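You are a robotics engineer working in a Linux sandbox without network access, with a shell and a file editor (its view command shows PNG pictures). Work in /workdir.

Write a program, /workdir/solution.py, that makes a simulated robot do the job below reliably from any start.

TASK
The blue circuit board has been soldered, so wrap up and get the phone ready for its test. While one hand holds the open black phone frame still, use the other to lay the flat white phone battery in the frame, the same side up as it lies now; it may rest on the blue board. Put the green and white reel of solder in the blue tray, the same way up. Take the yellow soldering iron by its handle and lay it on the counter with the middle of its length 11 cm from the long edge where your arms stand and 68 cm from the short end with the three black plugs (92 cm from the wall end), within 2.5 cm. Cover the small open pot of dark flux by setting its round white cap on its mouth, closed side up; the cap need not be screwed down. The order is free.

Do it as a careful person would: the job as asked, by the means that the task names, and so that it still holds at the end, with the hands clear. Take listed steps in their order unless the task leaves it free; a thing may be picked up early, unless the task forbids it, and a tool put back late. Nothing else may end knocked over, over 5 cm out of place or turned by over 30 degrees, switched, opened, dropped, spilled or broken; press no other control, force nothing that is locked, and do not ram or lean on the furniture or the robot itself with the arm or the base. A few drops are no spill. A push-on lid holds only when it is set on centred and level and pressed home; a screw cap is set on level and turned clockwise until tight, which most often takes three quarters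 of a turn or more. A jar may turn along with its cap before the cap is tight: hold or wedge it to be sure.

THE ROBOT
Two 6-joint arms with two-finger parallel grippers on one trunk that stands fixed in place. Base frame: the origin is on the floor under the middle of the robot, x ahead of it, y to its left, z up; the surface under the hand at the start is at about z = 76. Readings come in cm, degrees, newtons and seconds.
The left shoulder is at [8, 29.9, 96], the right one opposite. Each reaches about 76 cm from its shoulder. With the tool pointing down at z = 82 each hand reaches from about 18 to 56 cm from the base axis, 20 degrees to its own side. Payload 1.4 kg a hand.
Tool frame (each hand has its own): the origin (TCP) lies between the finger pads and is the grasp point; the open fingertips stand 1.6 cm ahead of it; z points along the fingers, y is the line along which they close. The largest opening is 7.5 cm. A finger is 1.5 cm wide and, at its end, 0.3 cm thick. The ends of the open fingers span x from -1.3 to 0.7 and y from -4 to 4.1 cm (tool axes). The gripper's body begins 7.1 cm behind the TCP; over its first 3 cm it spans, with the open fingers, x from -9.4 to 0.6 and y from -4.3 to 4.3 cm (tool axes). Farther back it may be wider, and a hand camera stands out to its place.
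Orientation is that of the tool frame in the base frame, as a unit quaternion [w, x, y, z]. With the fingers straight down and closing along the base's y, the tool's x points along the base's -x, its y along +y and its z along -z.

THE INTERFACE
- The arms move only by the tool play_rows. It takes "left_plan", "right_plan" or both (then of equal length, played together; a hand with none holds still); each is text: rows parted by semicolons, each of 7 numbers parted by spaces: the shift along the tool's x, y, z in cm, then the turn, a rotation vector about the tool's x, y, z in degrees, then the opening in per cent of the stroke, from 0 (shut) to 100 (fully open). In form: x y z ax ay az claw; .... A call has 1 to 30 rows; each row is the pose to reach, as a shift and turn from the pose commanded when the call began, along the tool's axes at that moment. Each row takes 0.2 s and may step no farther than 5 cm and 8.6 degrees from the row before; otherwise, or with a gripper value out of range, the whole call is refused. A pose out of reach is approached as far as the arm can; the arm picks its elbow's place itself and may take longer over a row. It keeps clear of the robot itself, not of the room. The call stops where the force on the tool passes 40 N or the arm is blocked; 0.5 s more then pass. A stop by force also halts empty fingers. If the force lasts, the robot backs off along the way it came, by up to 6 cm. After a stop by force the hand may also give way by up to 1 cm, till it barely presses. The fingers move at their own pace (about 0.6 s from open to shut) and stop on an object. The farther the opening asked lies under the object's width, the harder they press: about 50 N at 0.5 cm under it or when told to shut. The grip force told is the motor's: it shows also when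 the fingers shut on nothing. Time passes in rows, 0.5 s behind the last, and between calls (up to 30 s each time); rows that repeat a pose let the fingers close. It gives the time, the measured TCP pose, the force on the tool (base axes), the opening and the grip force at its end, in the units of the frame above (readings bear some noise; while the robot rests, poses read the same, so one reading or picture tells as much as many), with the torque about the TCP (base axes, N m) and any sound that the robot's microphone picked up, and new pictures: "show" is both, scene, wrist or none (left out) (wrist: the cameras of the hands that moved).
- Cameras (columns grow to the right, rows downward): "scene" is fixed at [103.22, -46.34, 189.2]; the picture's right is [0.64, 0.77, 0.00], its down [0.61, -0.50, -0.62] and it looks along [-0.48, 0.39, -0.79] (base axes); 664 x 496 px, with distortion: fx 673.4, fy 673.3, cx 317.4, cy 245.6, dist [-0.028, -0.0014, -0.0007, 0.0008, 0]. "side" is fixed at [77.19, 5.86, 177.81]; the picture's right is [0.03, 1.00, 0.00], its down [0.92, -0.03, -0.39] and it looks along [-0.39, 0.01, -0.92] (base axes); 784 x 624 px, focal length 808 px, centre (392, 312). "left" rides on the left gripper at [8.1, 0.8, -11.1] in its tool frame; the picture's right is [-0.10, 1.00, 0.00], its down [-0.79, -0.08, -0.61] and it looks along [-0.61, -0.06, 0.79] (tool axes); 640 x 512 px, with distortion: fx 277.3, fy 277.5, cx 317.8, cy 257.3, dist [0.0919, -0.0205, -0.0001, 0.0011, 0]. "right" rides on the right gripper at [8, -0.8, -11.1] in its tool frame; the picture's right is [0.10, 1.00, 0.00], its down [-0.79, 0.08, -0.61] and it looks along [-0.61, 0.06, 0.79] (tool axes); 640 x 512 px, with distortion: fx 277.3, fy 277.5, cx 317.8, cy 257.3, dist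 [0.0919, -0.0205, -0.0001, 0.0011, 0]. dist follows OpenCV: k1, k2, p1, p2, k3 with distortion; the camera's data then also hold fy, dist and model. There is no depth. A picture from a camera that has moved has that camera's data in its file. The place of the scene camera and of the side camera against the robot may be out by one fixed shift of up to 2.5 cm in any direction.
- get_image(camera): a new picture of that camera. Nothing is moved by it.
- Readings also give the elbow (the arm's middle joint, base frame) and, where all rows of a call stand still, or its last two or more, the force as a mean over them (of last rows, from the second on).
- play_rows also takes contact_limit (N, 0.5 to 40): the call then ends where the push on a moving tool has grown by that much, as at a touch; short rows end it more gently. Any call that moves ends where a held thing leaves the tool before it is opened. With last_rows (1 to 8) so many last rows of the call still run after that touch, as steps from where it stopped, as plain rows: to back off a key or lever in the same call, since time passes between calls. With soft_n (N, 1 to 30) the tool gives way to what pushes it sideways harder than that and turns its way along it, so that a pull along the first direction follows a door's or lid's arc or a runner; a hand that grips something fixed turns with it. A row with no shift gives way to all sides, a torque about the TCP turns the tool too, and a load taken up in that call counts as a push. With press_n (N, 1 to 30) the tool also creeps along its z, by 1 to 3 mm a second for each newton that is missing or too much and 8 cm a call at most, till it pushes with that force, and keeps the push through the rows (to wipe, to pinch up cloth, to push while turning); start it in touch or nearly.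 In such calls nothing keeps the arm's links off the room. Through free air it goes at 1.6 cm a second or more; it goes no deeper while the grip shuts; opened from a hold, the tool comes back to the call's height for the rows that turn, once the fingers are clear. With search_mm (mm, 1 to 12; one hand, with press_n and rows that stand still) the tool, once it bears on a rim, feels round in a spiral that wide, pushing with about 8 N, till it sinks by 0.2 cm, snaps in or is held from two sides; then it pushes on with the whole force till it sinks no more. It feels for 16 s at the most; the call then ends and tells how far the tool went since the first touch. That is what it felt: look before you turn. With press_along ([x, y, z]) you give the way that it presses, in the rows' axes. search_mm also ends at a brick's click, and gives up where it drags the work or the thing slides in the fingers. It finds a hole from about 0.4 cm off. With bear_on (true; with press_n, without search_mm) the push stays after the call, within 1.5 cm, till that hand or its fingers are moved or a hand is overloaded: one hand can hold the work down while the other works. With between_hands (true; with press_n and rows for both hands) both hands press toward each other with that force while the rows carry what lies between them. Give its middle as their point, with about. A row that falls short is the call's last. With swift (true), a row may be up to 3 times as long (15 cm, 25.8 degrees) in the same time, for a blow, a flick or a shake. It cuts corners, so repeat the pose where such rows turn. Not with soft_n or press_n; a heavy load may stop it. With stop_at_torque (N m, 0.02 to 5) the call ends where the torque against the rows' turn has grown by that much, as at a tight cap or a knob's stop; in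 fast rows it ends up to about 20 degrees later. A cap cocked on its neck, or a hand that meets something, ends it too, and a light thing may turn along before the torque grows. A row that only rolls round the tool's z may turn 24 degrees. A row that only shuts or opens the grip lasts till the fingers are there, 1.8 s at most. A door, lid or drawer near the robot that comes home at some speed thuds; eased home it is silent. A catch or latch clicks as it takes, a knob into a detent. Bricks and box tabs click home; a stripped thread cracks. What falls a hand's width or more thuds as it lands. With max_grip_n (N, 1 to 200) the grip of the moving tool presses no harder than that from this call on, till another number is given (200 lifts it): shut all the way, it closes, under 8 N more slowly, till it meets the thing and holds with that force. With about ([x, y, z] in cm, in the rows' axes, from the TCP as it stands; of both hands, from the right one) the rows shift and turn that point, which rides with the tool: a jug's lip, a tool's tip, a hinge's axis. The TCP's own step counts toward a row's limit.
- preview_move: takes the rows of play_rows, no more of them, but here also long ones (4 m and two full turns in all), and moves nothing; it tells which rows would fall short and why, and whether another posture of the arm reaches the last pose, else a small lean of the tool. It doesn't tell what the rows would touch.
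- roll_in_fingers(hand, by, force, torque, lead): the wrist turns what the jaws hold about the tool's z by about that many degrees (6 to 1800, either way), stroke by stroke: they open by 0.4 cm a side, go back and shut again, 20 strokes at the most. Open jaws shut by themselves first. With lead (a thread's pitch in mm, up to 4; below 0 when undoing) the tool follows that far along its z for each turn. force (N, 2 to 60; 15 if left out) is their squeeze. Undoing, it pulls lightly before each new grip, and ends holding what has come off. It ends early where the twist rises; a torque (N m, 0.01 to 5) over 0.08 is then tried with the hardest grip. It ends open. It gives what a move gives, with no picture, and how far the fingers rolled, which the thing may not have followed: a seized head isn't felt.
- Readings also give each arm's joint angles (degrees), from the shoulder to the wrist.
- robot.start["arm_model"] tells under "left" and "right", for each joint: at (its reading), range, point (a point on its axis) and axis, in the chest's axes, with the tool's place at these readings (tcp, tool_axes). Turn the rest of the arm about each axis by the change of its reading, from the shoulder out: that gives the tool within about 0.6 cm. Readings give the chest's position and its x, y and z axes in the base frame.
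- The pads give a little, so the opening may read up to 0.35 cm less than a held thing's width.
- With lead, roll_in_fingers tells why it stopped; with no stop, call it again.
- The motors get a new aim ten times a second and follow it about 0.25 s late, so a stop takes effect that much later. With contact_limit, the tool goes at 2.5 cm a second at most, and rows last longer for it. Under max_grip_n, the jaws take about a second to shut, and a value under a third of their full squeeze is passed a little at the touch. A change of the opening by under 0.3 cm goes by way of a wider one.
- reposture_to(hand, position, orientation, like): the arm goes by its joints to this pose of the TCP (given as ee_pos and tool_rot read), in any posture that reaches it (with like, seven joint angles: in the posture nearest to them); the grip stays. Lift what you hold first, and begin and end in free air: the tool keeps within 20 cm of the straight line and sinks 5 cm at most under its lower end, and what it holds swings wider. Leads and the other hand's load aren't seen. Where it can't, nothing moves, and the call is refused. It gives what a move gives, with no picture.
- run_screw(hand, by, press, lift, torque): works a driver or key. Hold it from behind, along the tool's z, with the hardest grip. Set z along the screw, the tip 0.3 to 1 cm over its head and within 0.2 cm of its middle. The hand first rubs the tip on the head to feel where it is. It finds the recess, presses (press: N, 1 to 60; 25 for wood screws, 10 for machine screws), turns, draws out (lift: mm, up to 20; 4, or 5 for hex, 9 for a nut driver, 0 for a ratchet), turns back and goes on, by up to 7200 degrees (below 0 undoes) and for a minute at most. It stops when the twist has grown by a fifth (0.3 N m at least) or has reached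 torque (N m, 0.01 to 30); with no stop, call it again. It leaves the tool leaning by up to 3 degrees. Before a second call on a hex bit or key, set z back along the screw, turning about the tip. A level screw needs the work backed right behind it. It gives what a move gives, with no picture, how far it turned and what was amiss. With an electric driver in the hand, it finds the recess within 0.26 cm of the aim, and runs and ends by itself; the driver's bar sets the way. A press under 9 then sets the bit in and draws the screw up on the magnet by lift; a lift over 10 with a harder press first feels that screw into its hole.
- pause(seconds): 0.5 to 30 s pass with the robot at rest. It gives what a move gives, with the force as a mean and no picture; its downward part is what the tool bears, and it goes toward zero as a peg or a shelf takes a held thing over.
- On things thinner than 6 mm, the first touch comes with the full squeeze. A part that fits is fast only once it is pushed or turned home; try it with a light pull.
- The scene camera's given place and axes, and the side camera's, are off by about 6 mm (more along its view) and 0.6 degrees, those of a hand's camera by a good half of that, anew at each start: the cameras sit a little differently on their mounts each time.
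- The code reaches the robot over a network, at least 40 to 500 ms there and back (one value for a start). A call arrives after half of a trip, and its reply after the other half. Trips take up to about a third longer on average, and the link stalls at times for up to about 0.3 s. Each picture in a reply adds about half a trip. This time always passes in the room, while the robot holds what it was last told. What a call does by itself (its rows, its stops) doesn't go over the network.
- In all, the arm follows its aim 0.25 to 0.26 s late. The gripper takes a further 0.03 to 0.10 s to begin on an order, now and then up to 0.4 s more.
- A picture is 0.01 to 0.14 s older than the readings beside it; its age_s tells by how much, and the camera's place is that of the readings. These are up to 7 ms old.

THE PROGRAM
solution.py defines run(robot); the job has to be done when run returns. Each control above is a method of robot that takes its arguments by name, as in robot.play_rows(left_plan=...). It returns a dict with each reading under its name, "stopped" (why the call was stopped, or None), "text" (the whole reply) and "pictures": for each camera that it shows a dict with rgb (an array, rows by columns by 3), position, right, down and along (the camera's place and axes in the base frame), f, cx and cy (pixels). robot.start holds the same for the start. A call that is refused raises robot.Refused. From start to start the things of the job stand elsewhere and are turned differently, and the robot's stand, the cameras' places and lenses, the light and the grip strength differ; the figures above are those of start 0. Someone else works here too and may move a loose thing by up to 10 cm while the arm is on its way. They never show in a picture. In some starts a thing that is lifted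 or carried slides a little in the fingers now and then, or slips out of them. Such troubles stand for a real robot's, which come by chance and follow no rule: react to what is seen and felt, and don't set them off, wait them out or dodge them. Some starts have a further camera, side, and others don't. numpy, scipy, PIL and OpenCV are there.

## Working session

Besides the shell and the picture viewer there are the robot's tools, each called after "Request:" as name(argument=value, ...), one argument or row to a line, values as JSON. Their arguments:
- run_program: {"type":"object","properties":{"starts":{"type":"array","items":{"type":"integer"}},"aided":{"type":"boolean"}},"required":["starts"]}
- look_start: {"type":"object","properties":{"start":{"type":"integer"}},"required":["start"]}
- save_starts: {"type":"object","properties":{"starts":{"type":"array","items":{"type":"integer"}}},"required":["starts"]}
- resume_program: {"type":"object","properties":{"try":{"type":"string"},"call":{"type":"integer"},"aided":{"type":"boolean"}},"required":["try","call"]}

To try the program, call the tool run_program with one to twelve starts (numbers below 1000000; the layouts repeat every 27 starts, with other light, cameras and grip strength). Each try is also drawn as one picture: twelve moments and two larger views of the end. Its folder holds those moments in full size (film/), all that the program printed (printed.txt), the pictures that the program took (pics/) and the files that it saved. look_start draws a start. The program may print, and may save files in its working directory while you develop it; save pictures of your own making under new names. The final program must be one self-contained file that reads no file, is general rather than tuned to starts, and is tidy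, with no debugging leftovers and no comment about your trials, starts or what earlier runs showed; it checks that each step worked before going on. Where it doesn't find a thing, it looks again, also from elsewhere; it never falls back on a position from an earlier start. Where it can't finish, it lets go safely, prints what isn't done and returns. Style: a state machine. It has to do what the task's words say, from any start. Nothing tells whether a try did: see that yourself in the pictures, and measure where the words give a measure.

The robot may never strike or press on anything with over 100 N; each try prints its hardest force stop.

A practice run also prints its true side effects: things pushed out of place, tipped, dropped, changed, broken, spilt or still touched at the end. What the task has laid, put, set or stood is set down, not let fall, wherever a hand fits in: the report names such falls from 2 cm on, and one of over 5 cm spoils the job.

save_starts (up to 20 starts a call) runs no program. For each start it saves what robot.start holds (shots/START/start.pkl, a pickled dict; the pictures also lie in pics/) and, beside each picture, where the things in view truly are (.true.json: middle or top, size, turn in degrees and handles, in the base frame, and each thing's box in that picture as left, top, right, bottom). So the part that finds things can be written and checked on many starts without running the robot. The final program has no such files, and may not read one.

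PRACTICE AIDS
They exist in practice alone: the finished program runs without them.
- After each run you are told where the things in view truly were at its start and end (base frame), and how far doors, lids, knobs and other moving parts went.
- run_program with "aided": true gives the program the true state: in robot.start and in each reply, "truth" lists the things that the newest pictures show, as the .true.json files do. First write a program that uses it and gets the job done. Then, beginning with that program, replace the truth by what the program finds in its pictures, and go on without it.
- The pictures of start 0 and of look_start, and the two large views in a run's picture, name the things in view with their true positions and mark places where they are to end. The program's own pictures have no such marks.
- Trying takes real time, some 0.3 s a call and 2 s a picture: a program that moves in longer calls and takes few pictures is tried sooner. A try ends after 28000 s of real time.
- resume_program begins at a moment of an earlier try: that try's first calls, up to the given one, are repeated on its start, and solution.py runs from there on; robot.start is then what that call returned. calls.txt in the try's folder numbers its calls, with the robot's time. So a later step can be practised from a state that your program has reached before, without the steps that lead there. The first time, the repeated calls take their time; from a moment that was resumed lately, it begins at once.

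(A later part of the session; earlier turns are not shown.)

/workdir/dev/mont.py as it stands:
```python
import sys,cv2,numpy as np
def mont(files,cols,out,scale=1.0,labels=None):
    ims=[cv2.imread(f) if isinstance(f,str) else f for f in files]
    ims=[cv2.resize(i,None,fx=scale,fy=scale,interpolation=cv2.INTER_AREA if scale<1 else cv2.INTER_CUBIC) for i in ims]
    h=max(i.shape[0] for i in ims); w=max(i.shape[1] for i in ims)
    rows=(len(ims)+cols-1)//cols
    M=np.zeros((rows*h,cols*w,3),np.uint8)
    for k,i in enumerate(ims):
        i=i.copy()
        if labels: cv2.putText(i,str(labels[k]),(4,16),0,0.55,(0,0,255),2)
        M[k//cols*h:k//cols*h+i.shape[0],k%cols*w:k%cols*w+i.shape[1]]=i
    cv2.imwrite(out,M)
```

View /workdir/dev/m1006.png

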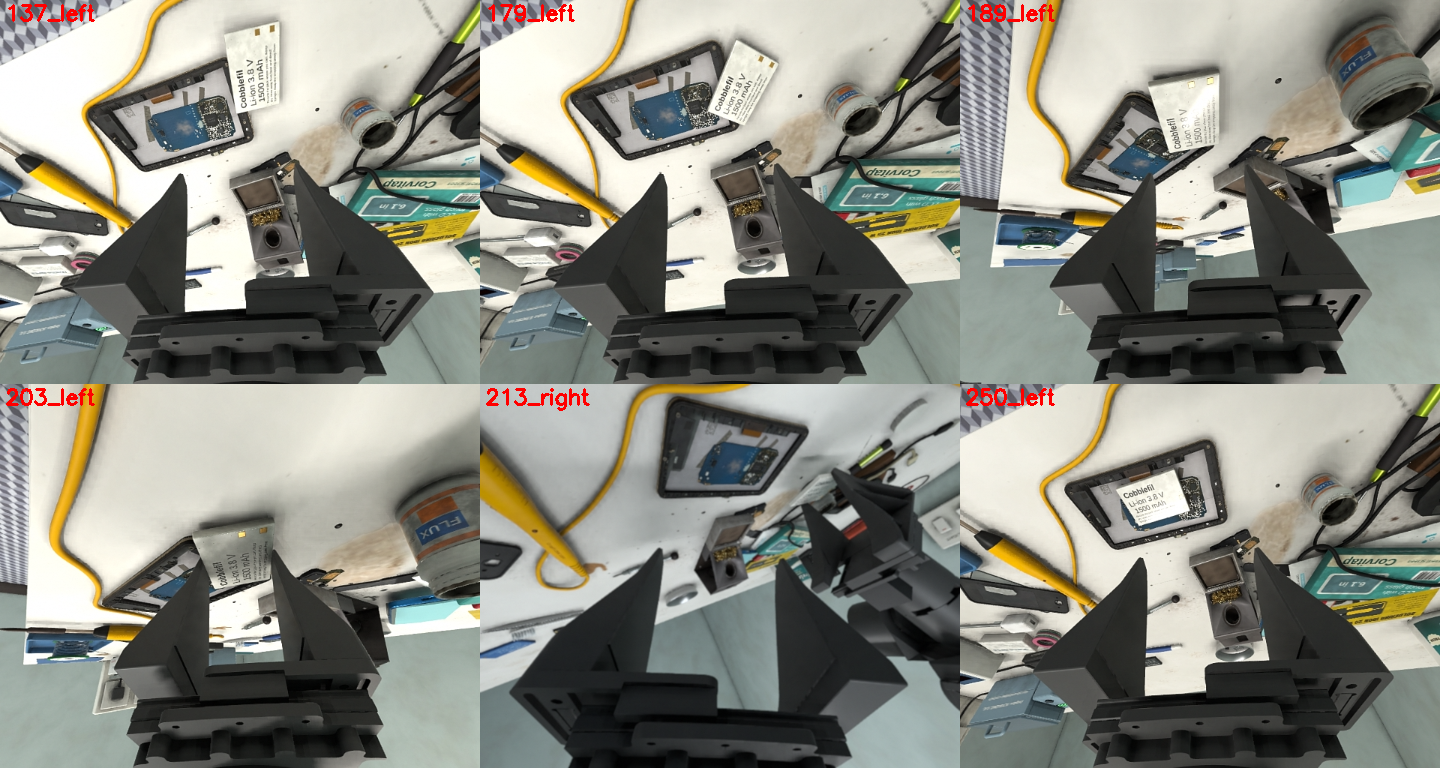

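View /workdir/dev/mend.png

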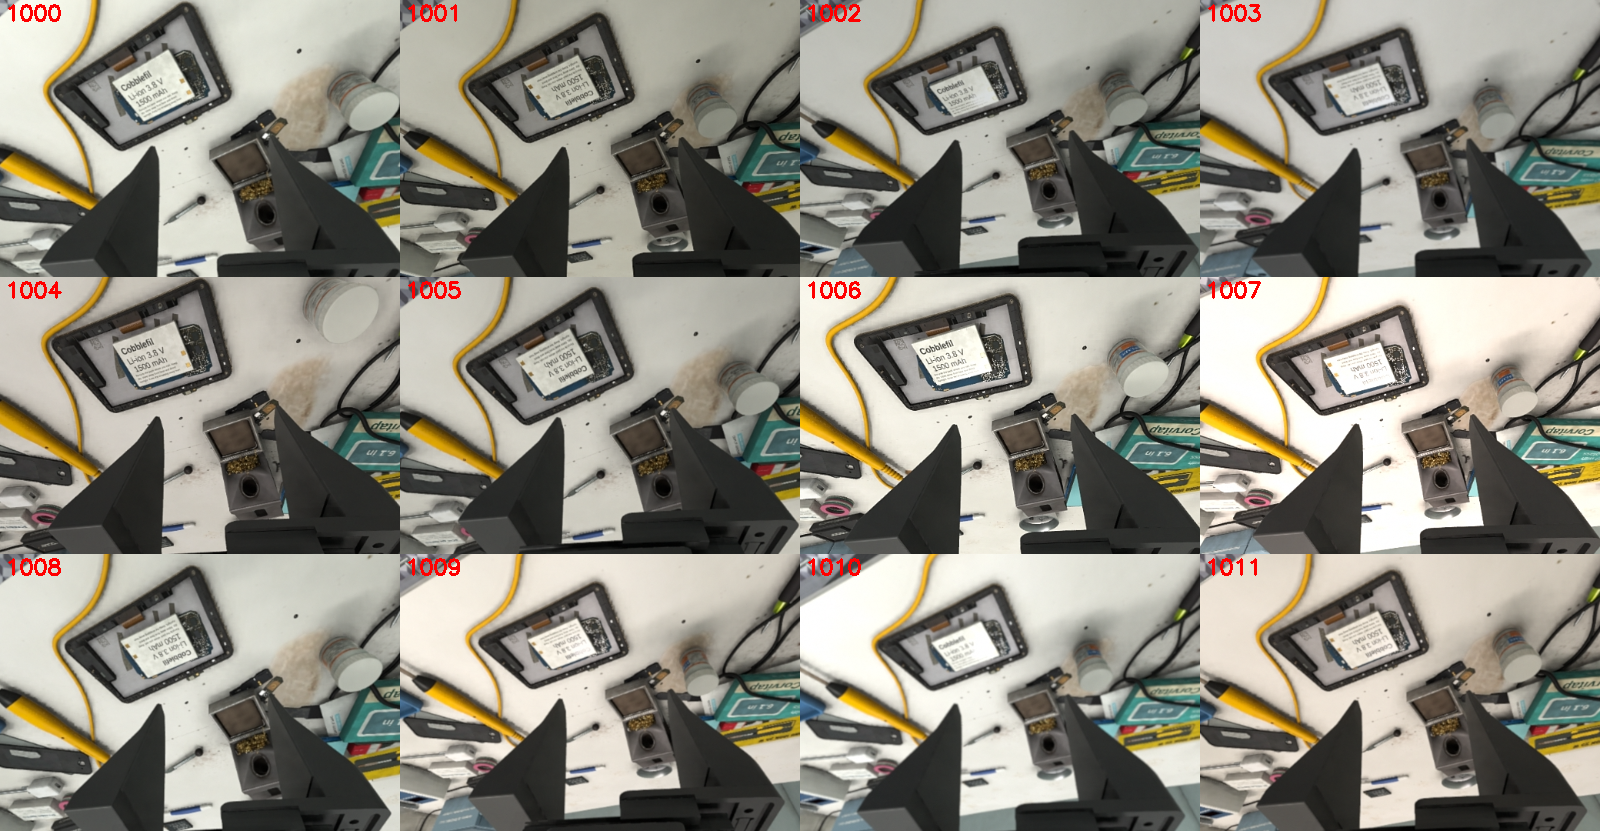

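Request:
run_program(
  starts=[1012,1013,1014,1015,1016,1017,1018,1019,1020,1021,1022,1023],
  aided=false,
)

```text
start 1012: the program ran to its end; ended at 408 s after 271 calls; force stops 0; side effects: none; picture: runs/027_start1012/film.png
truly, at the start (base frame, cm): phone frame middle [49.5, 13.5, 76.3], turned -92.0 degrees; white phone battery middle [45.6, 29.7, 76.3], turned -26.0 degrees; solder reel middle [54.0, -30.6, 77.5], turned -179.0 degrees; blue parts tray top [45.5, -17.0, 76.3], turned -90.0 degrees; yellow soldering iron middle [58.3, 5.1, 77.1], turned 121.0 degrees; repair counter top [54.0, 18.0, 76.0], turned -90.0 degrees; white flux pot cap middle [44.8, 39.0, 76.5], turned -90.0 degrees; small flux pot middle [58.7, 30.4, 78.3], turned -83.0 degrees; blue circuit board middle [50.1, 14.9, 76.4], turned -94.0 degrees; blue parts tray middle [45.5, -17.0, 76.8], turned -90.0 degrees; yellow cord middle [46.9, 33.9, 76.7]; tiny port board middle [54.3, 16.3, 76.1], turned -90.0 degrees; metal shield plate middle [55.2, -12.5, 76.5], turned -128.0 degrees; black speaker module middle [58.5, 21.8, 76.2], turned -77.0 degrees; glass screen guard middle [56.7, -12.0, 76.1], turned -151.0 degrees; black back cover middle [57.4, -12.1, 76.3], turned -128.0 degrees
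truly, at the end (base frame, cm): phone frame middle [49.5, 14.0, 76.3], turned -89.0 degrees; white phone battery middle [49.5, 14.7, 76.7], turned -91.0 degrees; solder reel middle [45.8, -15.6, 77.9], turned -177.0 degrees; blue parts tray top [45.5, -17.0, 76.3], turned -90.0 degrees; yellow soldering iron middle [51.6, -3.9, 77.1], turned -170.0 degrees; repair counter top [54.0, 18.0, 76.0], turned -90.0 degrees; white flux pot cap middle [58.7, 30.0, 80.7], turned -68.0 degrees; small flux pot middle [58.7, 30.0, 78.3], turned -82.0 degrees; yellow cord middle [47.5, 34.7, 76.7]; green precision screwdriver middle [53.0, 38.2, 76.6], turned -25.0 degrees; burnt flux crumb middle [53.2, 28.2, 76.1], turned -90.0 degrees; cream cord middle [51.6, 47.5, 77.4]; blue parts tray middle [45.5, -17.0, 76.8], turned -90.0 degrees; long black lead middle [55.5, 42.5, 76.8]; grey adapter middle [56.8, 46.6, 78.8], turned -106.0 degrees; black usb plug middle [45.9, 54.2, 76.3], turned 116.0 degrees
truly, parts that move: warmer key slides from 0 (shut) to 2 (open) mm: -0 at the start, -0 to -0 on the way, -0 at the end
approach: the reel is no longer where it was

start 1013: the program ran to its end; ended at 491 s after 273 calls; force stops 0; side effects: none; picture: runs/027_start1013/film.png
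truly, at the start (base frame, cm): phone frame middle [54.5, 13.5, 76.3], turned -92.0 degrees; white phone battery middle [51.5, 27.8, 76.3], turned 100.0 degrees; solder reel middle [60.0, -42.7, 77.5], turned -84.0 degrees; blue parts tray top [53.2, -24.7, 76.3], turned -175.0 degrees; yellow soldering iron middle [63.3, 5.1, 77.1], turned 121.0 degrees; repair counter top [59.0, 18.0, 76.0], turned -90.0 degrees; white flux pot cap middle [49.8, 39.0, 76.5], turned -90.0 degrees; small flux pot middle [62.2, 31.5, 78.3], turned -24.0 degrees; blue circuit board middle [55.1, 14.9, 76.4], turned -94.0 degrees; yellow cord middle [51.9, 34.0, 76.7]; tiny port board middle [59.3, 16.3, 76.1], turned -90.0 degrees; blue parts tray middle [53.2, -24.7, 76.8], turned -175.0 degrees; black speaker module middle [63.5, 21.8, 76.2], turned -77.0 degrees; metal shield plate middle [60.2, -12.5, 76.5], turned -128.0 degrees; green precision screwdriver middle [58.0, 38.2, 76.6], turned -25.0 degrees; glass screen guard middle [61.7, -12.0, 76.1], turned -151.0 degrees
truly, at the end (base frame, cm): phone frame middle [54.8, 13.7, 76.3], turned -91.0 degrees; white phone battery middle [54.9, 15.0, 76.7], turned 88.0 degrees; solder reel middle [52.8, -24.8, 77.9], turned -77.0 degrees; blue parts tray top [53.2, -24.7, 76.3], turned -175.0 degrees; yellow soldering iron middle [56.1, -3.7, 77.1], turned -179.0 degrees; repair counter top [59.0, 18.0, 76.0], turned -90.0 degrees; white flux pot cap middle [62.2, 31.3, 80.7], turned -50.0 degrees; small flux pot middle [62.2, 31.3, 78.3], turned -22.0 degrees; yellow cord middle [52.5, 34.5, 76.7]; blue parts tray middle [53.2, -24.7, 76.8], turned -175.0 degrees; green precision screwdriver middle [58.0, 38.2, 76.6], turned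 -25.0 degrees; burnt flux crumb middle [58.2, 28.2, 76.1], turned -90.0 degrees; cream cord middle [56.6, 47.5, 77.4]; long black lead middle [60.5, 42.5, 76.8]; black usb plug middle [50.9, 54.2, 76.3], turned 116.0 degrees; grey adapter middle [61.8, 46.6, 78.8], turned -106.0 degrees
truly, parts that move: warmer key slides from 0 (shut) to 2 (open) mm: -0 at the start, -0 to -0 on the way, -0 at the end; top steel drawer slides from 0 (shut) to 465 (open) mm: 0 at the start, 0 to 0 on the way, 0 at the end
approach: the reel is no longer where it was

start 1014: the program ran to its end; ended at 389 s after 254 calls; force stops 1, the hardest at 40 N; side effects: none; picture: runs/027_start1014/film.png
truly, at the start (base frame, cm): phone frame middle [49.5, 13.5, 76.3], turned -92.0 degrees; white phone battery middle [44.6, 26.9, 76.5], turned -73.0 degrees; solder reel middle [45.8, -34.9, 77.5], turned 5.0 degrees; blue parts tray top [45.5, -17.0, 76.3], turned -90.0 degrees; yellow soldering iron middle [58.3, 5.1, 77.1], turned 121.0 degrees; repair counter top [54.0, 18.0, 76.0], turned -90.0 degrees; white flux pot cap middle [44.8, 39.0, 76.5], turned -90.0 degrees; small flux pot middle [59.6, 30.6, 78.3], turned 148.0 degrees; blue parts tray middle [45.5, -17.0, 76.8], turned -90.0 degrees; blue circuit board middle [50.1, 14.9, 76.4], turned -94.0 degrees; yellow cord middle [46.9, 34.0, 76.7]; tiny port board middle [54.3, 16.3, 76.1], turned -90.0 degrees; metal shield plate middle [55.2, -12.5, 76.5], turned -128.0 degrees; black speaker module middle [58.5, 21.8, 76.2], turned -77.0 degrees; glass screen guard middle [56.7, -12.0, 76.1], turned -151.0 degrees; black back cover middle [57.4, -12.1, 76.3], turned -128.0 degrees
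truly, at the end (base frame, cm): phone frame middle [49.8, 14.1, 76.3], turned -91.0 degrees; white phone battery middle [50.3, 15.0, 76.7], turned -90.0 degrees; solder reel middle [45.9, -18.0, 77.9], turned 5.0 degrees; blue parts tray top [45.5, -17.0, 76.3], turned -90.0 degrees; yellow soldering iron middle [51.0, -3.9, 77.1], turned -170.0 degrees; repair counter top [54.0, 18.0, 76.0], turned -90.0 degrees; white flux pot cap middle [59.6, 30.6, 80.7], turned -110.0 degrees; small flux pot middle [59.6, 30.6, 78.3], turned 148.0 degrees; yellow cord middle [47.5, 34.8, 76.7]; green precision screwdriver middle [53.0, 38.2, 76.6], turned -25.0 degrees; burnt flux crumb middle [53.2, 28.2, 76.1], turned -90.0 degrees; cream cord middle [51.6, 47.5, 77.4]; blue parts tray middle [45.5, -17.0, 76.8], turned -90.0 degrees; long black lead middle [55.5, 42.5, 76.8]; grey adapter middle [56.8, 46.6, 78.8], turned -106.0 degrees; thin black wire middle [57.8, 38.2, 76.2]
truly, parts that move: warmer key slides from 0 (shut) to 2 (open) mm: -0 at the start, -0 to -0 on the way, -0 at the end

start 1015: the program ran to its end; ended at 375 s after 247 calls; force stops 0; side effects: none; picture: runs/027_start1015/film.png
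truly, at the start (base frame, cm): phone frame middle [49.5, 13.5, 76.3], turned -92.0 degrees; white phone battery middle [47.4, 26.7, 76.3], turned 175.0 degrees; solder reel middle [43.9, -45.1, 77.5], turned -35.0 degrees; blue parts tray top [45.5, -17.0, 76.3], turned -90.0 degrees; yellow soldering iron middle [58.3, 5.1, 77.1], turned 121.0 degrees; repair counter top [54.0, 18.0, 76.0], turned -90.0 degrees; white flux pot cap middle [44.8, 39.0, 76.5], turned -90.0 degrees; small flux pot middle [57.5, 30.7, 78.3], turned 46.0 degrees; blue circuit board middle [50.1, 14.9, 76.4], turned -94.0 degrees; blue parts tray middle [45.5, -17.0, 76.8], turned -90.0 degrees; yellow cord middle [46.9, 34.0, 76.7]; tiny port board middle [54.3, 16.3, 76.1], turned -90.0 degrees; metal shield plate middle [55.2, -12.5, 76.5], turned -128.0 degrees; black speaker module middle [58.5, 21.8, 76.2], turned -77.0 degrees; glass screen guard middle [56.7, -12.0, 76.1], turned -151.0 degrees; black back cover middle [57.4, -12.1, 76.3], turned -128.0 degrees
truly, at the end (base frame, cm): phone frame middle [49.6, 13.9, 76.3], turned -89.0 degrees; white phone battery middle [49.6, 15.0, 76.7], turned 89.0 degrees; solder reel middle [45.0, -17.9, 77.9], turned -34.0 degrees; blue parts tray top [45.5, -17.0, 76.3], turned -90.0 degrees; yellow soldering iron middle [51.3, -3.5, 77.1], turned -172.0 degrees; repair counter top [54.0, 18.0, 76.0], turned -90.0 degrees; white flux pot cap middle [57.7, 30.2, 80.7], turned -112.0 degrees; small flux pot middle [57.7, 30.2, 78.3], turned 46.0 degrees; yellow cord middle [47.6, 34.8, 76.7]; green precision screwdriver middle [53.0, 38.2, 76.6], turned -25.0 degrees; burnt flux crumb middle [53.2, 28.2, 76.1], turned -90.0 degrees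; cream cord middle [51.6, 47.5, 77.4]; blue parts tray middle [45.5, -17.0, 76.8], turned -90.0 degrees; long black lead middle [55.5, 42.5, 76.8]; grey adapter middle [56.8, 46.6, 78.8], turned -106.0 degrees; thin black wire middle [57.8, 38.2, 76.2]
truly, parts that move: warmer key slides from 0 (shut) to 2 (open) mm: -0 at the start, -0 to -0 on the way, -0 at the end

start 1016: the program ran to its end; ended at 418 s after 249 calls; force stops 0; side effects: none; picture: runs/027_start1016/film.png
truly, at the start (base frame, cm): phone frame middle [49.5, 18.5, 76.3], turned -92.0 degrees; white phone battery middle [45.2, 32.6, 76.3], turned -149.0 degrees; solder reel middle [49.2, -29.8, 77.5], turned -54.0 degrees; blue parts tray top [45.5, -12.0, 76.3], turned -90.0 degrees; yellow soldering iron middle [58.3, 10.1, 77.1], turned 121.0 degrees; repair counter top [54.0, 23.0, 76.0], turned -90.0 degrees; white flux pot cap middle [44.8, 44.0, 76.5], turned -90.0 degrees; small flux pot middle [59.7, 36.4, 78.3], turned -64.0 degrees; yellow cord middle [46.8, 39.0, 76.7]; blue circuit board middle [50.1, 19.9, 76.4], turned -94.0 degrees; blue parts tray middle [45.5, -12.0, 76.8], turned -90.0 degrees; tiny port board middle [54.3, 21.3, 76.1], turned -90.0 degrees; green precision screwdriver middle [53.0, 43.2, 76.6], turned -25.0 degrees; black speaker module middle [58.5, 26.8, 76.2], turned -77.0 degrees; green charging board middle [60.2, 28.7, 76.1], turned -58.0 degrees; metal shield plate middle [55.2, -7.5, 76.5], turned -128.0 degrees
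truly, at the end (base frame, cm): phone frame middle [49.8, 18.9, 76.3], turned -91.0 degrees; white phone battery middle [49.7, 20.1, 76.7], turned 88.0 degrees; solder reel middle [44.7, -12.5, 77.9], turned -52.0 degrees; blue parts tray top [45.5, -12.0, 76.3], turned -90.0 degrees; yellow soldering iron middle [51.5, 1.5, 77.1], turned -173.0 degrees; repair counter top [54.0, 23.0, 76.0], turned -90.0 degrees; white flux pot cap middle [59.7, 36.4, 80.7], turned -110.0 degrees; small flux pot middle [59.7, 36.4, 78.3], turned -65.0 degrees; yellow cord middle [47.5, 39.8, 76.7]; burnt flux crumb middle [53.2, 33.2, 76.1], turned -90.0 degrees; green precision screwdriver middle [53.0, 43.2, 76.6], turned -25.0 degrees; blue circuit board middle [50.3, 20.3, 76.4], turned -93.0 degrees; tiny port board middle [54.4, 21.4, 76.1], turned -91.0 degrees; black speaker module middle [58.5, 26.8, 76.2], turned -77.0 degrees; long black lead middle [55.5, 47.5, 76.8]; cream cord middle [51.6, 52.5, 77.4]
truly, parts that move: warmer key slides from 0 (shut) to 2 (open) mm: -0 at the start, -0 to -0 on the way, -0 at the end

start 1017: the program ran to its end; ended at 670 s after 390 calls; force stops 0; side effects: none; picture: runs/027_start1017/film.png
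truly, at the start (base frame, cm): phone frame middle [54.5, 13.5, 76.3], turned -92.0 degrees; white phone battery middle [49.1, 26.6, 76.3], turned 85.0 degrees; solder reel middle [51.2, -43.0, 77.5], turned -22.0 degrees; blue parts tray top [50.5, -17.0, 76.3], turned -90.0 degrees; yellow soldering iron middle [63.3, 5.1, 77.1], turned 121.0 degrees; repair counter top [59.0, 18.0, 76.0], turned -90.0 degrees; white flux pot cap middle [49.8, 39.0, 76.5], turned -90.0 degrees; small flux pot middle [60.4, 27.6, 78.3], turned 177.0 degrees; blue circuit board middle [55.1, 14.9, 76.4], turned -94.0 degrees; blue parts tray middle [50.5, -17.0, 76.8], turned -90.0 degrees; yellow cord middle [51.9, 34.0, 76.7]; tiny port board middle [59.3, 16.3, 76.1], turned -90.0 degrees; metal shield plate middle [60.2, -12.5, 76.5], turned -128.0 degrees; black speaker module middle [63.5, 21.8, 76.2], turned -77.0 degrees; glass screen guard middle [61.7, -12.0, 76.1], turned -151.0 degrees; black back cover middle [62.4, -12.1, 76.3], turned -128.0 degrees
truly, at the end (base frame, cm): phone frame middle [54.9, 13.9, 76.3], turned -91.0 degrees; white phone battery middle [55.2, 15.1, 76.7], turned 88.0 degrees; solder reel middle [50.8, -18.2, 77.9], turned -1.0 degrees; blue parts tray top [50.5, -17.0, 76.3], turned -90.0 degrees; yellow soldering iron middle [56.4, -4.1, 77.1], turned -164.0 degrees; repair counter top [59.0, 18.0, 76.0], turned -90.0 degrees; white flux pot cap middle [68.7, 27.9, 76.6], turned -100.0 degrees; small flux pot middle [60.5, 27.6, 78.3], turned 177.0 degrees; yellow cord middle [52.5, 35.0, 76.7]; green precision screwdriver middle [58.0, 38.2, 76.6], turned -25.0 degrees; blue parts tray middle [50.5, -17.0, 76.8], turned -90.0 degrees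; burnt flux crumb middle [58.2, 28.2, 76.1], turned -90.0 degrees; cream cord middle [56.6, 47.5, 77.4]; black usb plug middle [50.9, 54.2, 76.3], turned 116.0 degrees; long black lead middle [60.5, 42.5, 76.8]; grey adapter middle [61.8, 46.6, 78.8], turned -106.0 degrees
truly, parts that move: warmer key slides from 0 (shut) to 2 (open) mm: -0 at the start, -0 to -0 on the way, -0 at the end; top steel drawer slides from 0 (shut) to 465 (open) mm: 0 at the start, 0 to 0 on the way, 0 at the end
Not done: cover the flux pot with its cap

start 1018: the program ran to its end; ended at 458 s after 286 calls; force stops 0; side effects: none; picture: runs/027_start1018/film.png
truly, at the start (base frame, cm): phone frame middle [44.5, 18.5, 76.3], turned -92.0 degrees; white phone battery middle [41.5, 32.2, 76.3], turned -17.0 degrees; solder reel middle [42.6, -30.7, 77.5], turned 58.0 degrees; blue parts tray top [40.5, -12.0, 76.3], turned -90.0 degrees; yellow soldering iron middle [53.3, 10.1, 77.1], turned 121.0 degrees; repair counter top [49.0, 23.0, 76.0], turned -90.0 degrees; white flux pot cap middle [39.8, 44.0, 76.5], turned -90.0 degrees; small flux pot middle [53.5, 35.2, 78.3], turned 86.0 degrees; blue parts tray middle [40.5, -12.0, 76.8], turned -90.0 degrees; blue circuit board middle [45.1, 19.9, 76.4], turned -94.0 degrees; yellow cord middle [41.9, 39.0, 76.7]; tiny port board middle [49.3, 21.3, 76.1], turned -90.0 degrees; black speaker module middle [53.5, 26.8, 76.2], turned -77.0 degrees; metal shield plate middle [50.2, -7.5, 76.5], turned -128.0 degrees; green precision screwdriver middle [48.0, 43.2, 76.6], turned -25.0 degrees; glass screen guard middle [51.7, -7.0, 76.1], turned -151.0 degrees
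truly, at the end (base frame, cm): phone frame middle [44.7, 18.8, 76.3], turned -91.0 degrees; white phone battery middle [44.7, 20.1, 76.7], turned -92.0 degrees; solder reel middle [42.0, -12.4, 77.9], turned 58.0 degrees; blue parts tray top [40.5, -12.0, 76.3], turned -90.0 degrees; yellow soldering iron middle [46.4, 1.4, 77.1], turned -171.0 degrees; repair counter top [49.0, 23.0, 76.0], turned -90.0 degrees; white flux pot cap middle [53.6, 35.1, 80.7], turned -89.0 degrees; small flux pot middle [53.6, 35.1, 78.3], turned 86.0 degrees; yellow cord middle [42.6, 39.8, 76.7]; burnt flux crumb middle [48.2, 33.2, 76.1], turned -90.0 degrees; green precision screwdriver middle [48.0, 43.2, 76.6], turned -25.0 degrees; blue circuit board middle [45.3, 20.3, 76.4], turned -93.0 degrees; tiny port board middle [49.4, 21.3, 76.1], turned -91.0 degrees; black speaker module middle [53.5, 26.8, 76.2], turned -77.0 degrees; long black lead middle [50.5, 47.5, 76.8]; thin black wire middle [52.8, 43.2, 76.2]
truly, parts that move: warmer key slides from 0 (shut) to 2 (open) mm: -0 at the start, -0 to -0 on the way, -0 at the end
approach: the reel is no longer where it was

start 1019: the program ran to its end; ended at 442 s after 284 calls; force stops 0; side effects: none; picture: runs/027_start1019/film.png
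truly, at the start (base frame, cm): phone frame middle [54.5, 13.5, 76.3], turned -92.0 degrees; white phone battery middle [51.5, 25.2, 76.3], turned -43.0 degrees; solder reel middle [49.0, -40.0, 77.5], turned -6.0 degrees; blue parts tray top [49.5, -19.7, 76.3], turned -91.0 degrees; yellow soldering iron middle [63.3, 5.1, 77.1], turned 121.0 degrees; repair counter top [59.0, 18.0, 76.0], turned -90.0 degrees; white flux pot cap middle [49.8, 39.0, 76.5], turned -90.0 degrees; small flux pot middle [61.1, 30.3, 78.3], turned 139.0 degrees; blue parts tray middle [49.5, -19.7, 76.8], turned -91.0 degrees; blue circuit board middle [55.1, 14.9, 76.4], turned -94.0 degrees; yellow cord middle [51.9, 34.0, 76.7]; tiny port board middle [59.3, 16.3, 76.1], turned -90.0 degrees; metal shield plate middle [60.2, -12.5, 76.5], turned -128.0 degrees; glass screen guard middle [61.7, -12.0, 76.1], turned -151.0 degrees; black back cover middle [62.4, -12.1, 76.3], turned -128.0 degrees; green precision screwdriver middle [58.0, 38.2, 76.6], turned -25.0 degrees
truly, at the end (base frame, cm): phone frame middle [54.7, 13.6, 76.3], turned -91.0 degrees; white phone battery middle [54.9, 15.2, 76.7], turned -91.0 degrees; solder reel middle [49.9, -20.7, 77.9], turned 0.0 degrees; blue parts tray top [49.5, -19.7, 76.3], turned -91.0 degrees; yellow soldering iron middle [55.9, -4.2, 77.1], turned -170.0 degrees; repair counter top [59.0, 18.0, 76.0], turned -90.0 degrees; white flux pot cap middle [61.1, 29.9, 80.7], turned -81.0 degrees; small flux pot middle [61.1, 29.9, 78.3], turned 141.0 degrees; yellow cord middle [52.5, 34.7, 76.7]; blue parts tray middle [49.5, -19.7, 76.8], turned -91.0 degrees; green precision screwdriver middle [58.0, 38.2, 76.6], turned -25.0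 degrees; burnt flux crumb middle [58.2, 28.2, 76.1], turned -90.0 degrees; cream cord middle [56.6, 47.5, 77.4]; black usb plug middle [50.9, 54.2, 76.3], turned 116.0 degrees; long black lead middle [60.5, 42.5, 76.8]; blue circuit board middle [55.6, 15.0, 76.4], turned -93.0 degrees
truly, parts that move: warmer key slides from 0 (shut) to 2 (open) mm: -0 at the start, -0 to -0 on the way, -0 at the end
lift: a move was stopped: stopped in row 2 (right hand): the held thing left the tool; the commanded pose is now the measured one

start 1020: the program ran to its end; ended at 448 s after 244 calls; force stops 0; side effects: none; picture: runs/027_start1020/film.png
truly, at the start (base frame, cm): phone frame middle [49.5, 13.5, 76.3], turned -92.0 degrees; white phone battery middle [45.5, 25.9, 76.3], turned -91.0 degrees; solder reel middle [51.5, -37.8, 77.5], turned -120.0 degrees; blue parts tray top [45.5, -17.0, 76.3], turned -90.0 degrees; yellow soldering iron middle [58.3, 5.1, 77.1], turned 121.0 degrees; repair counter top [54.0, 18.0, 76.0], turned -90.0 degrees; white flux pot cap middle [44.8, 39.0, 76.5], turned -90.0 degrees; small flux pot middle [58.6, 30.6, 78.3], turned 111.0 degrees; blue circuit board middle [50.1, 14.9, 76.4], turned -94.0 degrees; blue parts tray middle [45.5, -17.0, 76.8], turned -90.0 degrees; yellow cord middle [46.9, 34.0, 76.7]; tiny port board middle [54.3, 16.3, 76.1], turned -90.0 degrees; black speaker module middle [58.5, 21.8, 76.2], turned -77.0 degrees; metal shield plate middle [55.2, -12.5, 76.5], turned -128.0 degrees; green precision screwdriver middle [53.0, 38.2, 76.6], turned -25.0 degrees; glass screen guard middle [56.7, -12.0, 76.1], turned -151.0 degrees
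truly, at the end (base frame, cm): phone frame middle [49.7, 14.1, 76.3], turned -89.0 degrees; white phone battery middle [49.6, 15.2, 76.7], turned -91.0 degrees; solder reel middle [44.8, -16.1, 77.9], turned -119.0 degrees; blue parts tray top [45.5, -17.0, 76.3], turned -90.0 degrees; yellow soldering iron middle [51.3, -3.7, 77.1], turned -173.0 degrees; repair counter top [54.0, 18.0, 76.0], turned -90.0 degrees; white flux pot cap middle [58.7, 30.2, 80.7], turned -111.0 degrees; small flux pot middle [58.7, 30.2, 78.3], turned 111.0 degrees; yellow cord middle [47.6, 34.7, 76.7]; green precision screwdriver middle [53.0, 38.2, 76.6], turned -25.0 degrees; burnt flux crumb middle [53.2, 28.2, 76.1], turned -90.0 degrees; cream cord middle [51.6, 47.5, 77.4]; long black lead middle [55.5, 42.5, 76.8]; blue parts tray middle [45.5, -17.0, 76.8], turned -90.0 degrees; grey adapter middle [56.8, 46.6, 78.8], turned -106.0 degrees; thin black wire middle [57.8, 38.2, 76.2]
truly, parts that move: warmer key slides from 0 (shut) to 2 (open) mm: -0 at the start, -0 to -0 on the way, -0 at the end

start 1021: the program ran to its end; ended at 445 s after 244 calls; force stops 0; side effects: none; picture: runs/027_start1021/film.png
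truly, at the start (base frame, cm): phone frame middle [44.5, 13.5, 76.3], turned -92.0 degrees; white phone battery middle [44.0, 28.0, 76.3], turned -90.0 degrees; solder reel middle [40.6, -31.4, 77.5], turned 165.0 degrees; blue parts tray top [40.5, -17.0, 76.3], turned -90.0 degrees; yellow soldering iron middle [53.3, 5.1, 77.1], turned 121.0 degrees; repair counter top [49.0, 18.0, 76.0], turned -90.0 degrees; white flux pot cap middle [39.8, 39.0, 76.5], turned -90.0 degrees; small flux pot middle [54.0, 30.6, 78.3], turned 89.0 degrees; blue circuit board middle [45.1, 14.9, 76.4], turned -94.0 degrees; blue parts tray middle [40.5, -17.0, 76.8], turned -90.0 degrees; tiny port board middle [49.3, 16.3, 76.1], turned -90.0 degrees; yellow cord middle [41.9, 34.0, 76.7]; metal shield plate middle [50.2, -12.5, 76.5], turned -128.0 degrees; black speaker module middle [53.5, 21.8, 76.2], turned -77.0 degrees; glass screen guard middle [51.7, -12.0, 76.1], turned -151.0 degrees; black back cover middle [52.4, -12.1, 76.3], turned -128.0 degrees
truly, at the end (base frame, cm): phone frame middle [44.8, 14.0, 76.3], turned -90.0 degrees; white phone battery middle [44.3, 15.2, 76.7], turned -91.0 degrees; solder reel middle [41.2, -15.7, 77.9], turned 165.0 degrees; blue parts tray top [40.5, -17.0, 76.3], turned -90.0 degrees; yellow soldering iron middle [46.4, -3.7, 77.1], turned -170.0 degrees; repair counter top [49.0, 18.0, 76.0], turned -90.0 degrees; white flux pot cap middle [54.0, 30.6, 80.7], turned -91.0 degrees; small flux pot middle [54.0, 30.6, 78.3], turned 89.0 degrees; yellow cord middle [42.6, 34.8, 76.7]; green precision screwdriver middle [48.0, 38.2, 76.6], turned -25.0 degrees; burnt flux crumb middle [48.2, 28.2, 76.1], turned -90.0 degrees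; cream cord middle [46.6, 47.5, 77.4]; long black lead middle [50.5, 42.5, 76.8]; grey adapter middle [51.8, 46.6, 78.8], turned -106.0 degrees; thin black wire middle [52.8, 38.2, 76.2]; warmer key middle [58.7, -35.2, 81.6], slid to -0.0 (shut 0.0, open 0.2)
truly, parts that move: warmer key slides from 0 (shut) to 2 (open) mm: -0 at the start, -0 to -0 on the way, -0 at the end

start 1022: the program ran to its end; ended at 390 s after 244 calls; force stops 0; side effects: none; picture: runs/027_start1022/film.png
truly, at the start (base frame, cm): phone frame middle [49.5, 13.5, 76.3], turned -92.0 degrees; white phone battery middle [44.3, 27.5, 76.5], turned 129.0 degrees; solder reel middle [54.3, -38.3, 77.5], turned 82.0 degrees; blue parts tray top [48.6, -27.4, 76.3], turned -172.0 degrees; yellow soldering iron middle [58.3, 5.1, 77.1], turned 121.0 degrees; repair counter top [54.0, 18.0, 76.0], turned -90.0 degrees; white flux pot cap middle [44.8, 39.0, 76.5], turned -90.0 degrees; small flux pot middle [59.4, 27.9, 78.3], turned 107.0 degrees; blue circuit board middle [50.1, 14.9, 76.4], turned -94.0 degrees; yellow cord middle [46.9, 34.0, 76.7]; tiny port board middle [54.3, 16.3, 76.1], turned -90.0 degrees; metal shield plate middle [55.2, -12.5, 76.5], turned -128.0 degrees; blue parts tray middle [48.6, -27.4, 76.8], turned -172.0 degrees; black speaker module middle [58.5, 21.8, 76.2], turned -77.0 degrees; glass screen guard middle [56.7, -12.0, 76.1], turned -151.0 degrees; black back cover middle [57.4, -12.1, 76.3], turned -128.0 degrees
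truly, at the end (base frame, cm): phone frame middle [49.4, 14.0, 76.3], turned -88.0 degrees; white phone battery middle [49.7, 14.8, 76.7], turned 92.0 degrees; solder reel middle [50.1, -26.9, 77.9], turned 84.0 degrees; blue parts tray top [48.6, -27.4, 76.3], turned -172.0 degrees; yellow soldering iron middle [51.3, -4.0, 77.1], turned -172.0 degrees; repair counter top [54.0, 18.0, 76.0], turned -90.0 degrees; white flux pot cap middle [59.5, 27.5, 80.7], turned -113.0 degrees; small flux pot middle [59.5, 27.5, 78.3], turned 106.0 degrees; yellow cord middle [47.6, 34.7, 76.7]; blue parts tray middle [48.6, -27.4, 76.8], turned -172.0 degrees; green precision screwdriver middle [53.0, 38.2, 76.6], turned -25.0 degrees; burnt flux crumb middle [53.2, 28.2, 76.1], turned -90.0 degrees; cream cord middle [51.6, 47.5, 77.4]; long black lead middle [55.5, 42.5, 76.8]; grey adapter middle [56.8, 46.6, 78.8], turned -106.0 degrees; thin black wire middle [57.8, 38.2, 76.2]
truly, parts that move: warmer key slides from 0 (shut) to 2 (open) mm: -0 at the start, -0 to -0 on the way, -0 at the end

start 1023: the program ran to its end; ended at 441 s after 243 calls; force stops 0; side effects: none; picture: runs/027_start1023/film.png
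truly, at the start (base frame, cm): phone frame middle [49.5, 13.5, 76.3], turned -92.0 degrees; white phone battery middle [45.6, 28.1, 76.3], turned 31.0 degrees; solder reel middle [44.0, -41.3, 77.5], turned -62.0 degrees; blue parts tray top [45.5, -17.0, 76.3], turned -90.0 degrees; yellow soldering iron middle [58.3, 5.1, 77.1], turned 121.0 degrees; repair counter top [54.0, 18.0, 76.0], turned -90.0 degrees; white flux pot cap middle [44.8, 39.0, 76.5], turned -90.0 degrees; small flux pot middle [57.7, 31.5, 78.3], turned -90.0 degrees; yellow cord middle [46.8, 34.0, 76.7]; blue circuit board middle [50.1, 14.9, 76.4], turned -94.0 degrees; tiny port board middle [54.3, 16.3, 76.1], turned -90.0 degrees; blue parts tray middle [45.5, -17.0, 76.8], turned -90.0 degrees; green precision screwdriver middle [53.0, 38.2, 76.6], turned -25.0 degrees; black speaker module middle [58.5, 21.8, 76.2], turned -77.0 degrees; green charging board middle [60.2, 23.7, 76.1], turned -58.0 degrees; burnt brown sponge middle [62.0, 19.1, 77.0]
truly, at the end (base frame, cm): phone frame middle [49.5, 13.9, 76.3], turned -89.0 degrees; white phone battery middle [49.6, 15.2, 76.7], turned -91.0 degrees; solder reel middle [44.9, -17.3, 77.9], turned -61.0 degrees; blue parts tray top [45.5, -17.0, 76.3], turned -90.0 degrees; yellow soldering iron middle [51.3, -3.6, 77.1], turned -170.0 degrees; repair counter top [54.0, 18.0, 76.0], turned -90.0 degrees; white flux pot cap middle [57.7, 31.5, 80.7], turned -109.0 degrees; small flux pot middle [57.7, 31.5, 78.3], turned -90.0 degrees; yellow cord middle [47.5, 34.8, 76.7]; green precision screwdriver middle [53.0, 38.2, 76.6], turned -25.0 degrees; burnt flux crumb middle [53.2, 28.2, 76.1], turned -90.0 degrees; cream cord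 middle [51.6, 47.5, 77.4]; blue parts tray middle [45.5, -17.0, 76.8], turned -90.0 degrees; long black lead middle [55.5, 42.5, 76.8]; grey adapter middle [56.8, 46.6, 78.8], turned -106.0 degrees; thin black wire middle [57.8, 38.2, 76.2]
truly, parts that move: warmer key slides from 0 (shut) to 2 (open) mm: -0 at the start, -0 to -0 on the way, -0 at the end
```

View /workdir/runs/027_start1017/film.png

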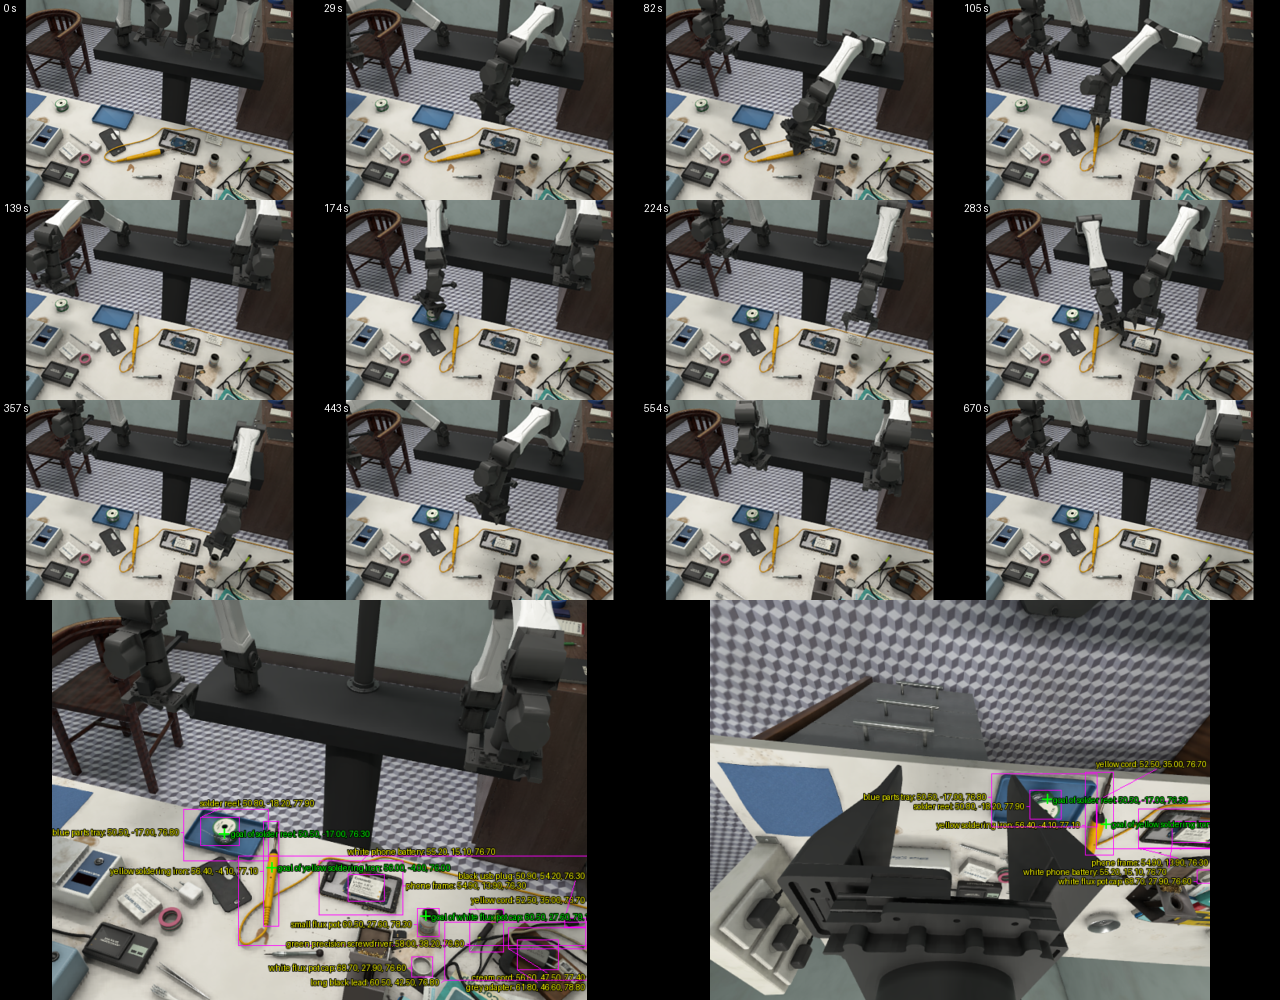

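```bash
cd /workdir; ls runs/027_start1017/pics | grep png | tr '\n' ' '; echo; grep -v 's play_rows$' runs/027_start1014/calls.txt runs/027_start1017/calls.txt | head; cat runs/027_start1014/printed.txt; ls runs/027_start1014/pics | grep png | tr '\n' ' '; cat dev/pics.py; cat dev/off.py | head -60
```

```text
000_left.png 000_right.png 000_scene.png 000_side.png 005_left.png 005_right.png 007_left.png 007_right.png 010_left.png 010_right.png 012_left.png 012_right.png 015_left.png 015_right.png 017_left.png 017_right.png 020_left.png 020_right.png 022_left.png 022_right.png 026_left.png 028_left.png 033_left.png 044_left.png 053_left.png 077_left.png 079_left.png 083_right.png 085_right.png 088_right.png 090_right.png 093_right.png 104_right.png 112_right.png 134_right.png 136_right.png 140_left.png 142_left.png 145_left.png 147_left.png 150_left.png 164_left.png 174_right.png 188_left.png 212_left.png 214_left.png 218_left.png 220_left.png 222_left.png 224_left.png 227_left.png 240_left.png 248_left.png 270_left.png 272_left.png 276_left.png 276_right.png 279_left.png 279_right.png 281_left.png 281_right.png 283_left.png 283_right.png 285_left.png 285_right.png 287_left.png 287_right.png 290_left.png 290_right.png 292_left.png 292_right.png 295_left.png 297_left.png 302_left.png 302_right.png 304_left.png 304_right.png 306_left.png 306_right.png 308_left.png 308_right.png 310_left.png 310_right.png 312_left.png 312_right.png 315_left.png 315_right.png 317_left.png 317_right.png 320_left.png 322_left.png 326_left.png 326_right.png 329_left.png 329_right.png 331_left.png 331_right.png 333_left.png 333_right.png 335_left.png 335_right.png 337_left.png 337_right.png 339_left.png 339_right.png 341_left.png 341_right.png 345_left.png 347_left.png 351_left.png 351_right.png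 353_left.png 353_right.png 355_left.png 355_right.png 357_left.png 357_right.png 360_left.png 360_right.png 362_left.png 362_right.png 364_left.png 364_right.png 366_left.png 366_right.png 369_left.png 371_left.png 376_left.png 376_right.png 378_left.png 378_right.png 380_left.png 380_right.png 382_left.png 382_right.png 384_left.png 384_right.png 386_left.png 386_right.png 388_left.png 388_right.png 390_left.png 390_right.png 394_left.png 396_left.png 400_left.png 400_right.png 402_left.png 402_right.png 404_left.png 404_right.png 406_left.png 406_right.png 408_left.png 408_right.png 411_left.png 411_right.png 413_left.png 413_right.png 415_left.png 415_right.png 418_left.png 420_left.png 423_right.png 425_right.png 429_left.png 431_left.png 
000_left.png 000_right.png 000_scene.png 000_side.png 005_left.png 005_right.png 007_left.png 007_right.png 010_left.png 010_right.png 012_left.png 012_right.png 015_left.png 015_right.png 017_left.png 017_right.png 020_left.png 020_right.png 022_left.png 022_right.png 026_left.png 028_left.png 032_left.png 043_left.png 052_left.png 084_left.png 086_left.png 090_right.png 092_right.png 095_right.png 097_right.png 100_right.png 111_right.png 117_right.png 136_right.png 139_right.png 142_left.png 145_left.png 147_left.png 150_left.png 153_left.png 168_left.png 178_right.png 191_left.png 213_left.png 215_left.png 219_left.png 221_left.png 223_left.png 225_left.png 228_left.png 241_left.png 249_left.png 267_left.png 269_left.png 272_left.png 274_left.png 278_right.png 280_right.png 283_left.png 285_left.png # usage: pics.py run [call indices...]  -> lists picture calls, or makes a montage dev/m.png
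import sys; sys.path.insert(0,'/workdir/dev')
from off import *
L=load(sys.argv[1])
if len(sys.argv)==2:
    print(' '.join('%d%s'%(i,''.join(c[0] for c in o['pictures'])) for i,(n,k,o) in enumerate(L) if o['pictures']))
else:
    ims=[];lab=[]
    for a in sys.argv[2:]:
        i=int(a.rstrip('lrs'))
        for c,p in L[i][2]['pictures'].items():
            if a[-1].isdigit() or a[-1]==c[0]: ims.append(p['rgb'][...,::-1]);lab.append('%d %s'%(i,c))
    cols=min(len(ims),2 if len(ims)<=4 else 3 if len(ims)<=9 else 4)
    mont(ims,cols,'/workdir/dev/m.png',{1:1.5,2:1,3:0.75,4:0.6}[cols],lab)
import sys,pickle,time,glob,os,importlib.util
import numpy as np,cv2
np.set_printoptions(precision=2,suppress=True,linewidth=220)
src=''.join(open(f).read() for f in sorted(glob.glob('/workdir/dev/parts/*.py')))
open('/workdir/dev/sol_built.py','w').write(src+'\ndef dbg(*v): pass\n')
sys.path.insert(0,'/workdir/dev')
from sol_built import *
import sol_built as S
from mont import mont
def load(run):
    L=pickle.load(open(run+'/log.pkl','rb'))
    for n,k,o in L:
        for p in o['pictures'].values():
            if p['rgb'].ndim<3: p['rgb']=cv2.imdecode(p['rgb'],1)
    return L
def truth(L,upto=None):
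    T={}
    for n,k,o in L[:upto]:
        for t in o.get('truth') or []:
            if 'centre' in t: T[t['name']]=t
    return T
def mkviews(L,lo=1,hi=None,arms=None):
    arms=arms or {s:Arm(s,L[0][2]) for s in('left','right')};V=[]
    for i,(n,k,o) in list(enumerate(L))[:hi]:
        if 'left_ee_pos' in o:
            for a in arms.values(): a.update(o)
        if i>=lo:
            for c,p in o['pictures'].items():
                if c in arms: V.append(View(arms[c],p));V[-1].i=i
    return arms,V
def u8(rgb): return np.uint8(np.clip(rgb[...,::-1]*210,0,255)).copy()
import re,ast
def replay(run,hi=None):
    """arms with the calibration of the run; returns L, arms, view(i,side), goto(i)"""
    L=load(run);arms={s:Arm(s,L[0][2]) for s in('left','right')}
    m=re.findall(r'errors (\[.*?\]) (\[.*?\])',open(run+('/trace.txt' if os.path.exists(run+'/trace.txt') else '/printed.txt')).read())[-1]
    for a,e in zip(arms.values(),m): a.errors=np.array(ast.literal_eval(e))
    states=[]
    for n,k,o in L:
        if 'left_ee_pos' in o:
            for a in arms.values(): a.update(o)
        states.append([{q:getattr(a,q) for q in('joints','backlash','read','gap','force')} for a in arms.values()])
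    def goto(i):
        for a,st in zip(arms.values(),states[i]): a.__dict__.update(st)
    def view(i,side=None):
        goto(i);c=[c for c in L[i][2]['pictures'] if c in arms and (side is None or c[0]==side[0])][0]
        v=View(arms[c],L[i][2]['pictures'][c]);v.i=i;return v
    return L,arms,view,goto
```

```bash
cd /workdir && python3 - <<'E'
import cv2,numpy as np,json
d='runs/027_start1017/pics/'
names=['222_left','227_left','240_left','248_left','270_left','272_left']
ims=[]
for n in names:
    im=cv2.imread(d+n+'.png')[60:420,110:530]; im=cv2.resize(im,(504,432)); cv2.putText(im,n,(5,20),0,0.7,(0,0,255),2); ims.append(im)
cv2.imwrite('dev/m.png',np.vstack([np.hstack(ims[:3]),np.hstack(ims[3:])]))
E
sed -n 195,250p runs/027_start1017/calls.txt | awk '{printf "%s:%s ",$1,$2}'; echo; sed -n 40,85p runs/027_start1014/calls.txt | awk '{printf "%s:%s ",$1,$2}'; cat runs/027_start1017/pics/248_left.json | head -c 600
```

```text
195:317.1 196:319.3 197:320.4 198:321.3 199:322.9 200:323.7 201:324.6 202:325.5 203:326.4 204:327.3 205:328.4 206:329.3 207:330.2 208:331.1 209:333.8 210:334.7 211:335.7 212:336.6 213:337.6 214:338.5 215:340.2 216:342.3 217:343.2 218:344.7 219:345.6 220:346.5 221:347.4 222:348.2 223:349.2 224:350.1 225:350.9 226:351.8 227:352.7 228:354.0 229:355.4 230:356.9 231:358.4 232:359.3 233:360.2 234:361.1 235:362.0 236:363.3 237:364.6 238:365.5 239:367.1 240:368.0 241:372.0 242:372.9 243:375.0 244:375.9 245:377.6 246:378.5 247:381.3 248:382.2 249:385.3 250:386.2 
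40:89.5 41:90.3 42:94.1 43:94.9 44:95.8 45:96.6 46:97.4 47:98.3 48:99.1 49:99.9 50:100.7 51:101.6 52:102.4 53:103.2 54:104.4 55:105.2 56:106.0 57:106.8 58:107.7 59:108.5 60:109.3 61:110.2 62:111.0 63:111.8 64:113.0 65:113.9 66:114.7 67:115.5 68:117.1 69:119.4 70:120.4 71:121.9 72:122.7 73:128.3 74:130.7 75:131.5 76:133.1 77:133.9 78:136.6 79:137.4 80:139.0 81:139.8 82:142.4 83:143.5 84:144.3 85:145.6 {"position": [48.68, 32.11, 91.95], "right": [0.3984, 0.9109, 0.1076], "down": [0.3318, -0.2524, 0.9089], "along": [0.8551, -0.3264, -0.4029], "f": 277.3, "cx": 317.8, "cy": 257.3, "fy": 277.5, "dist": [0.0919, -0.0205, -0.0001, 0.0011, 0], "model": "radial", "age_s": 0.032}
```

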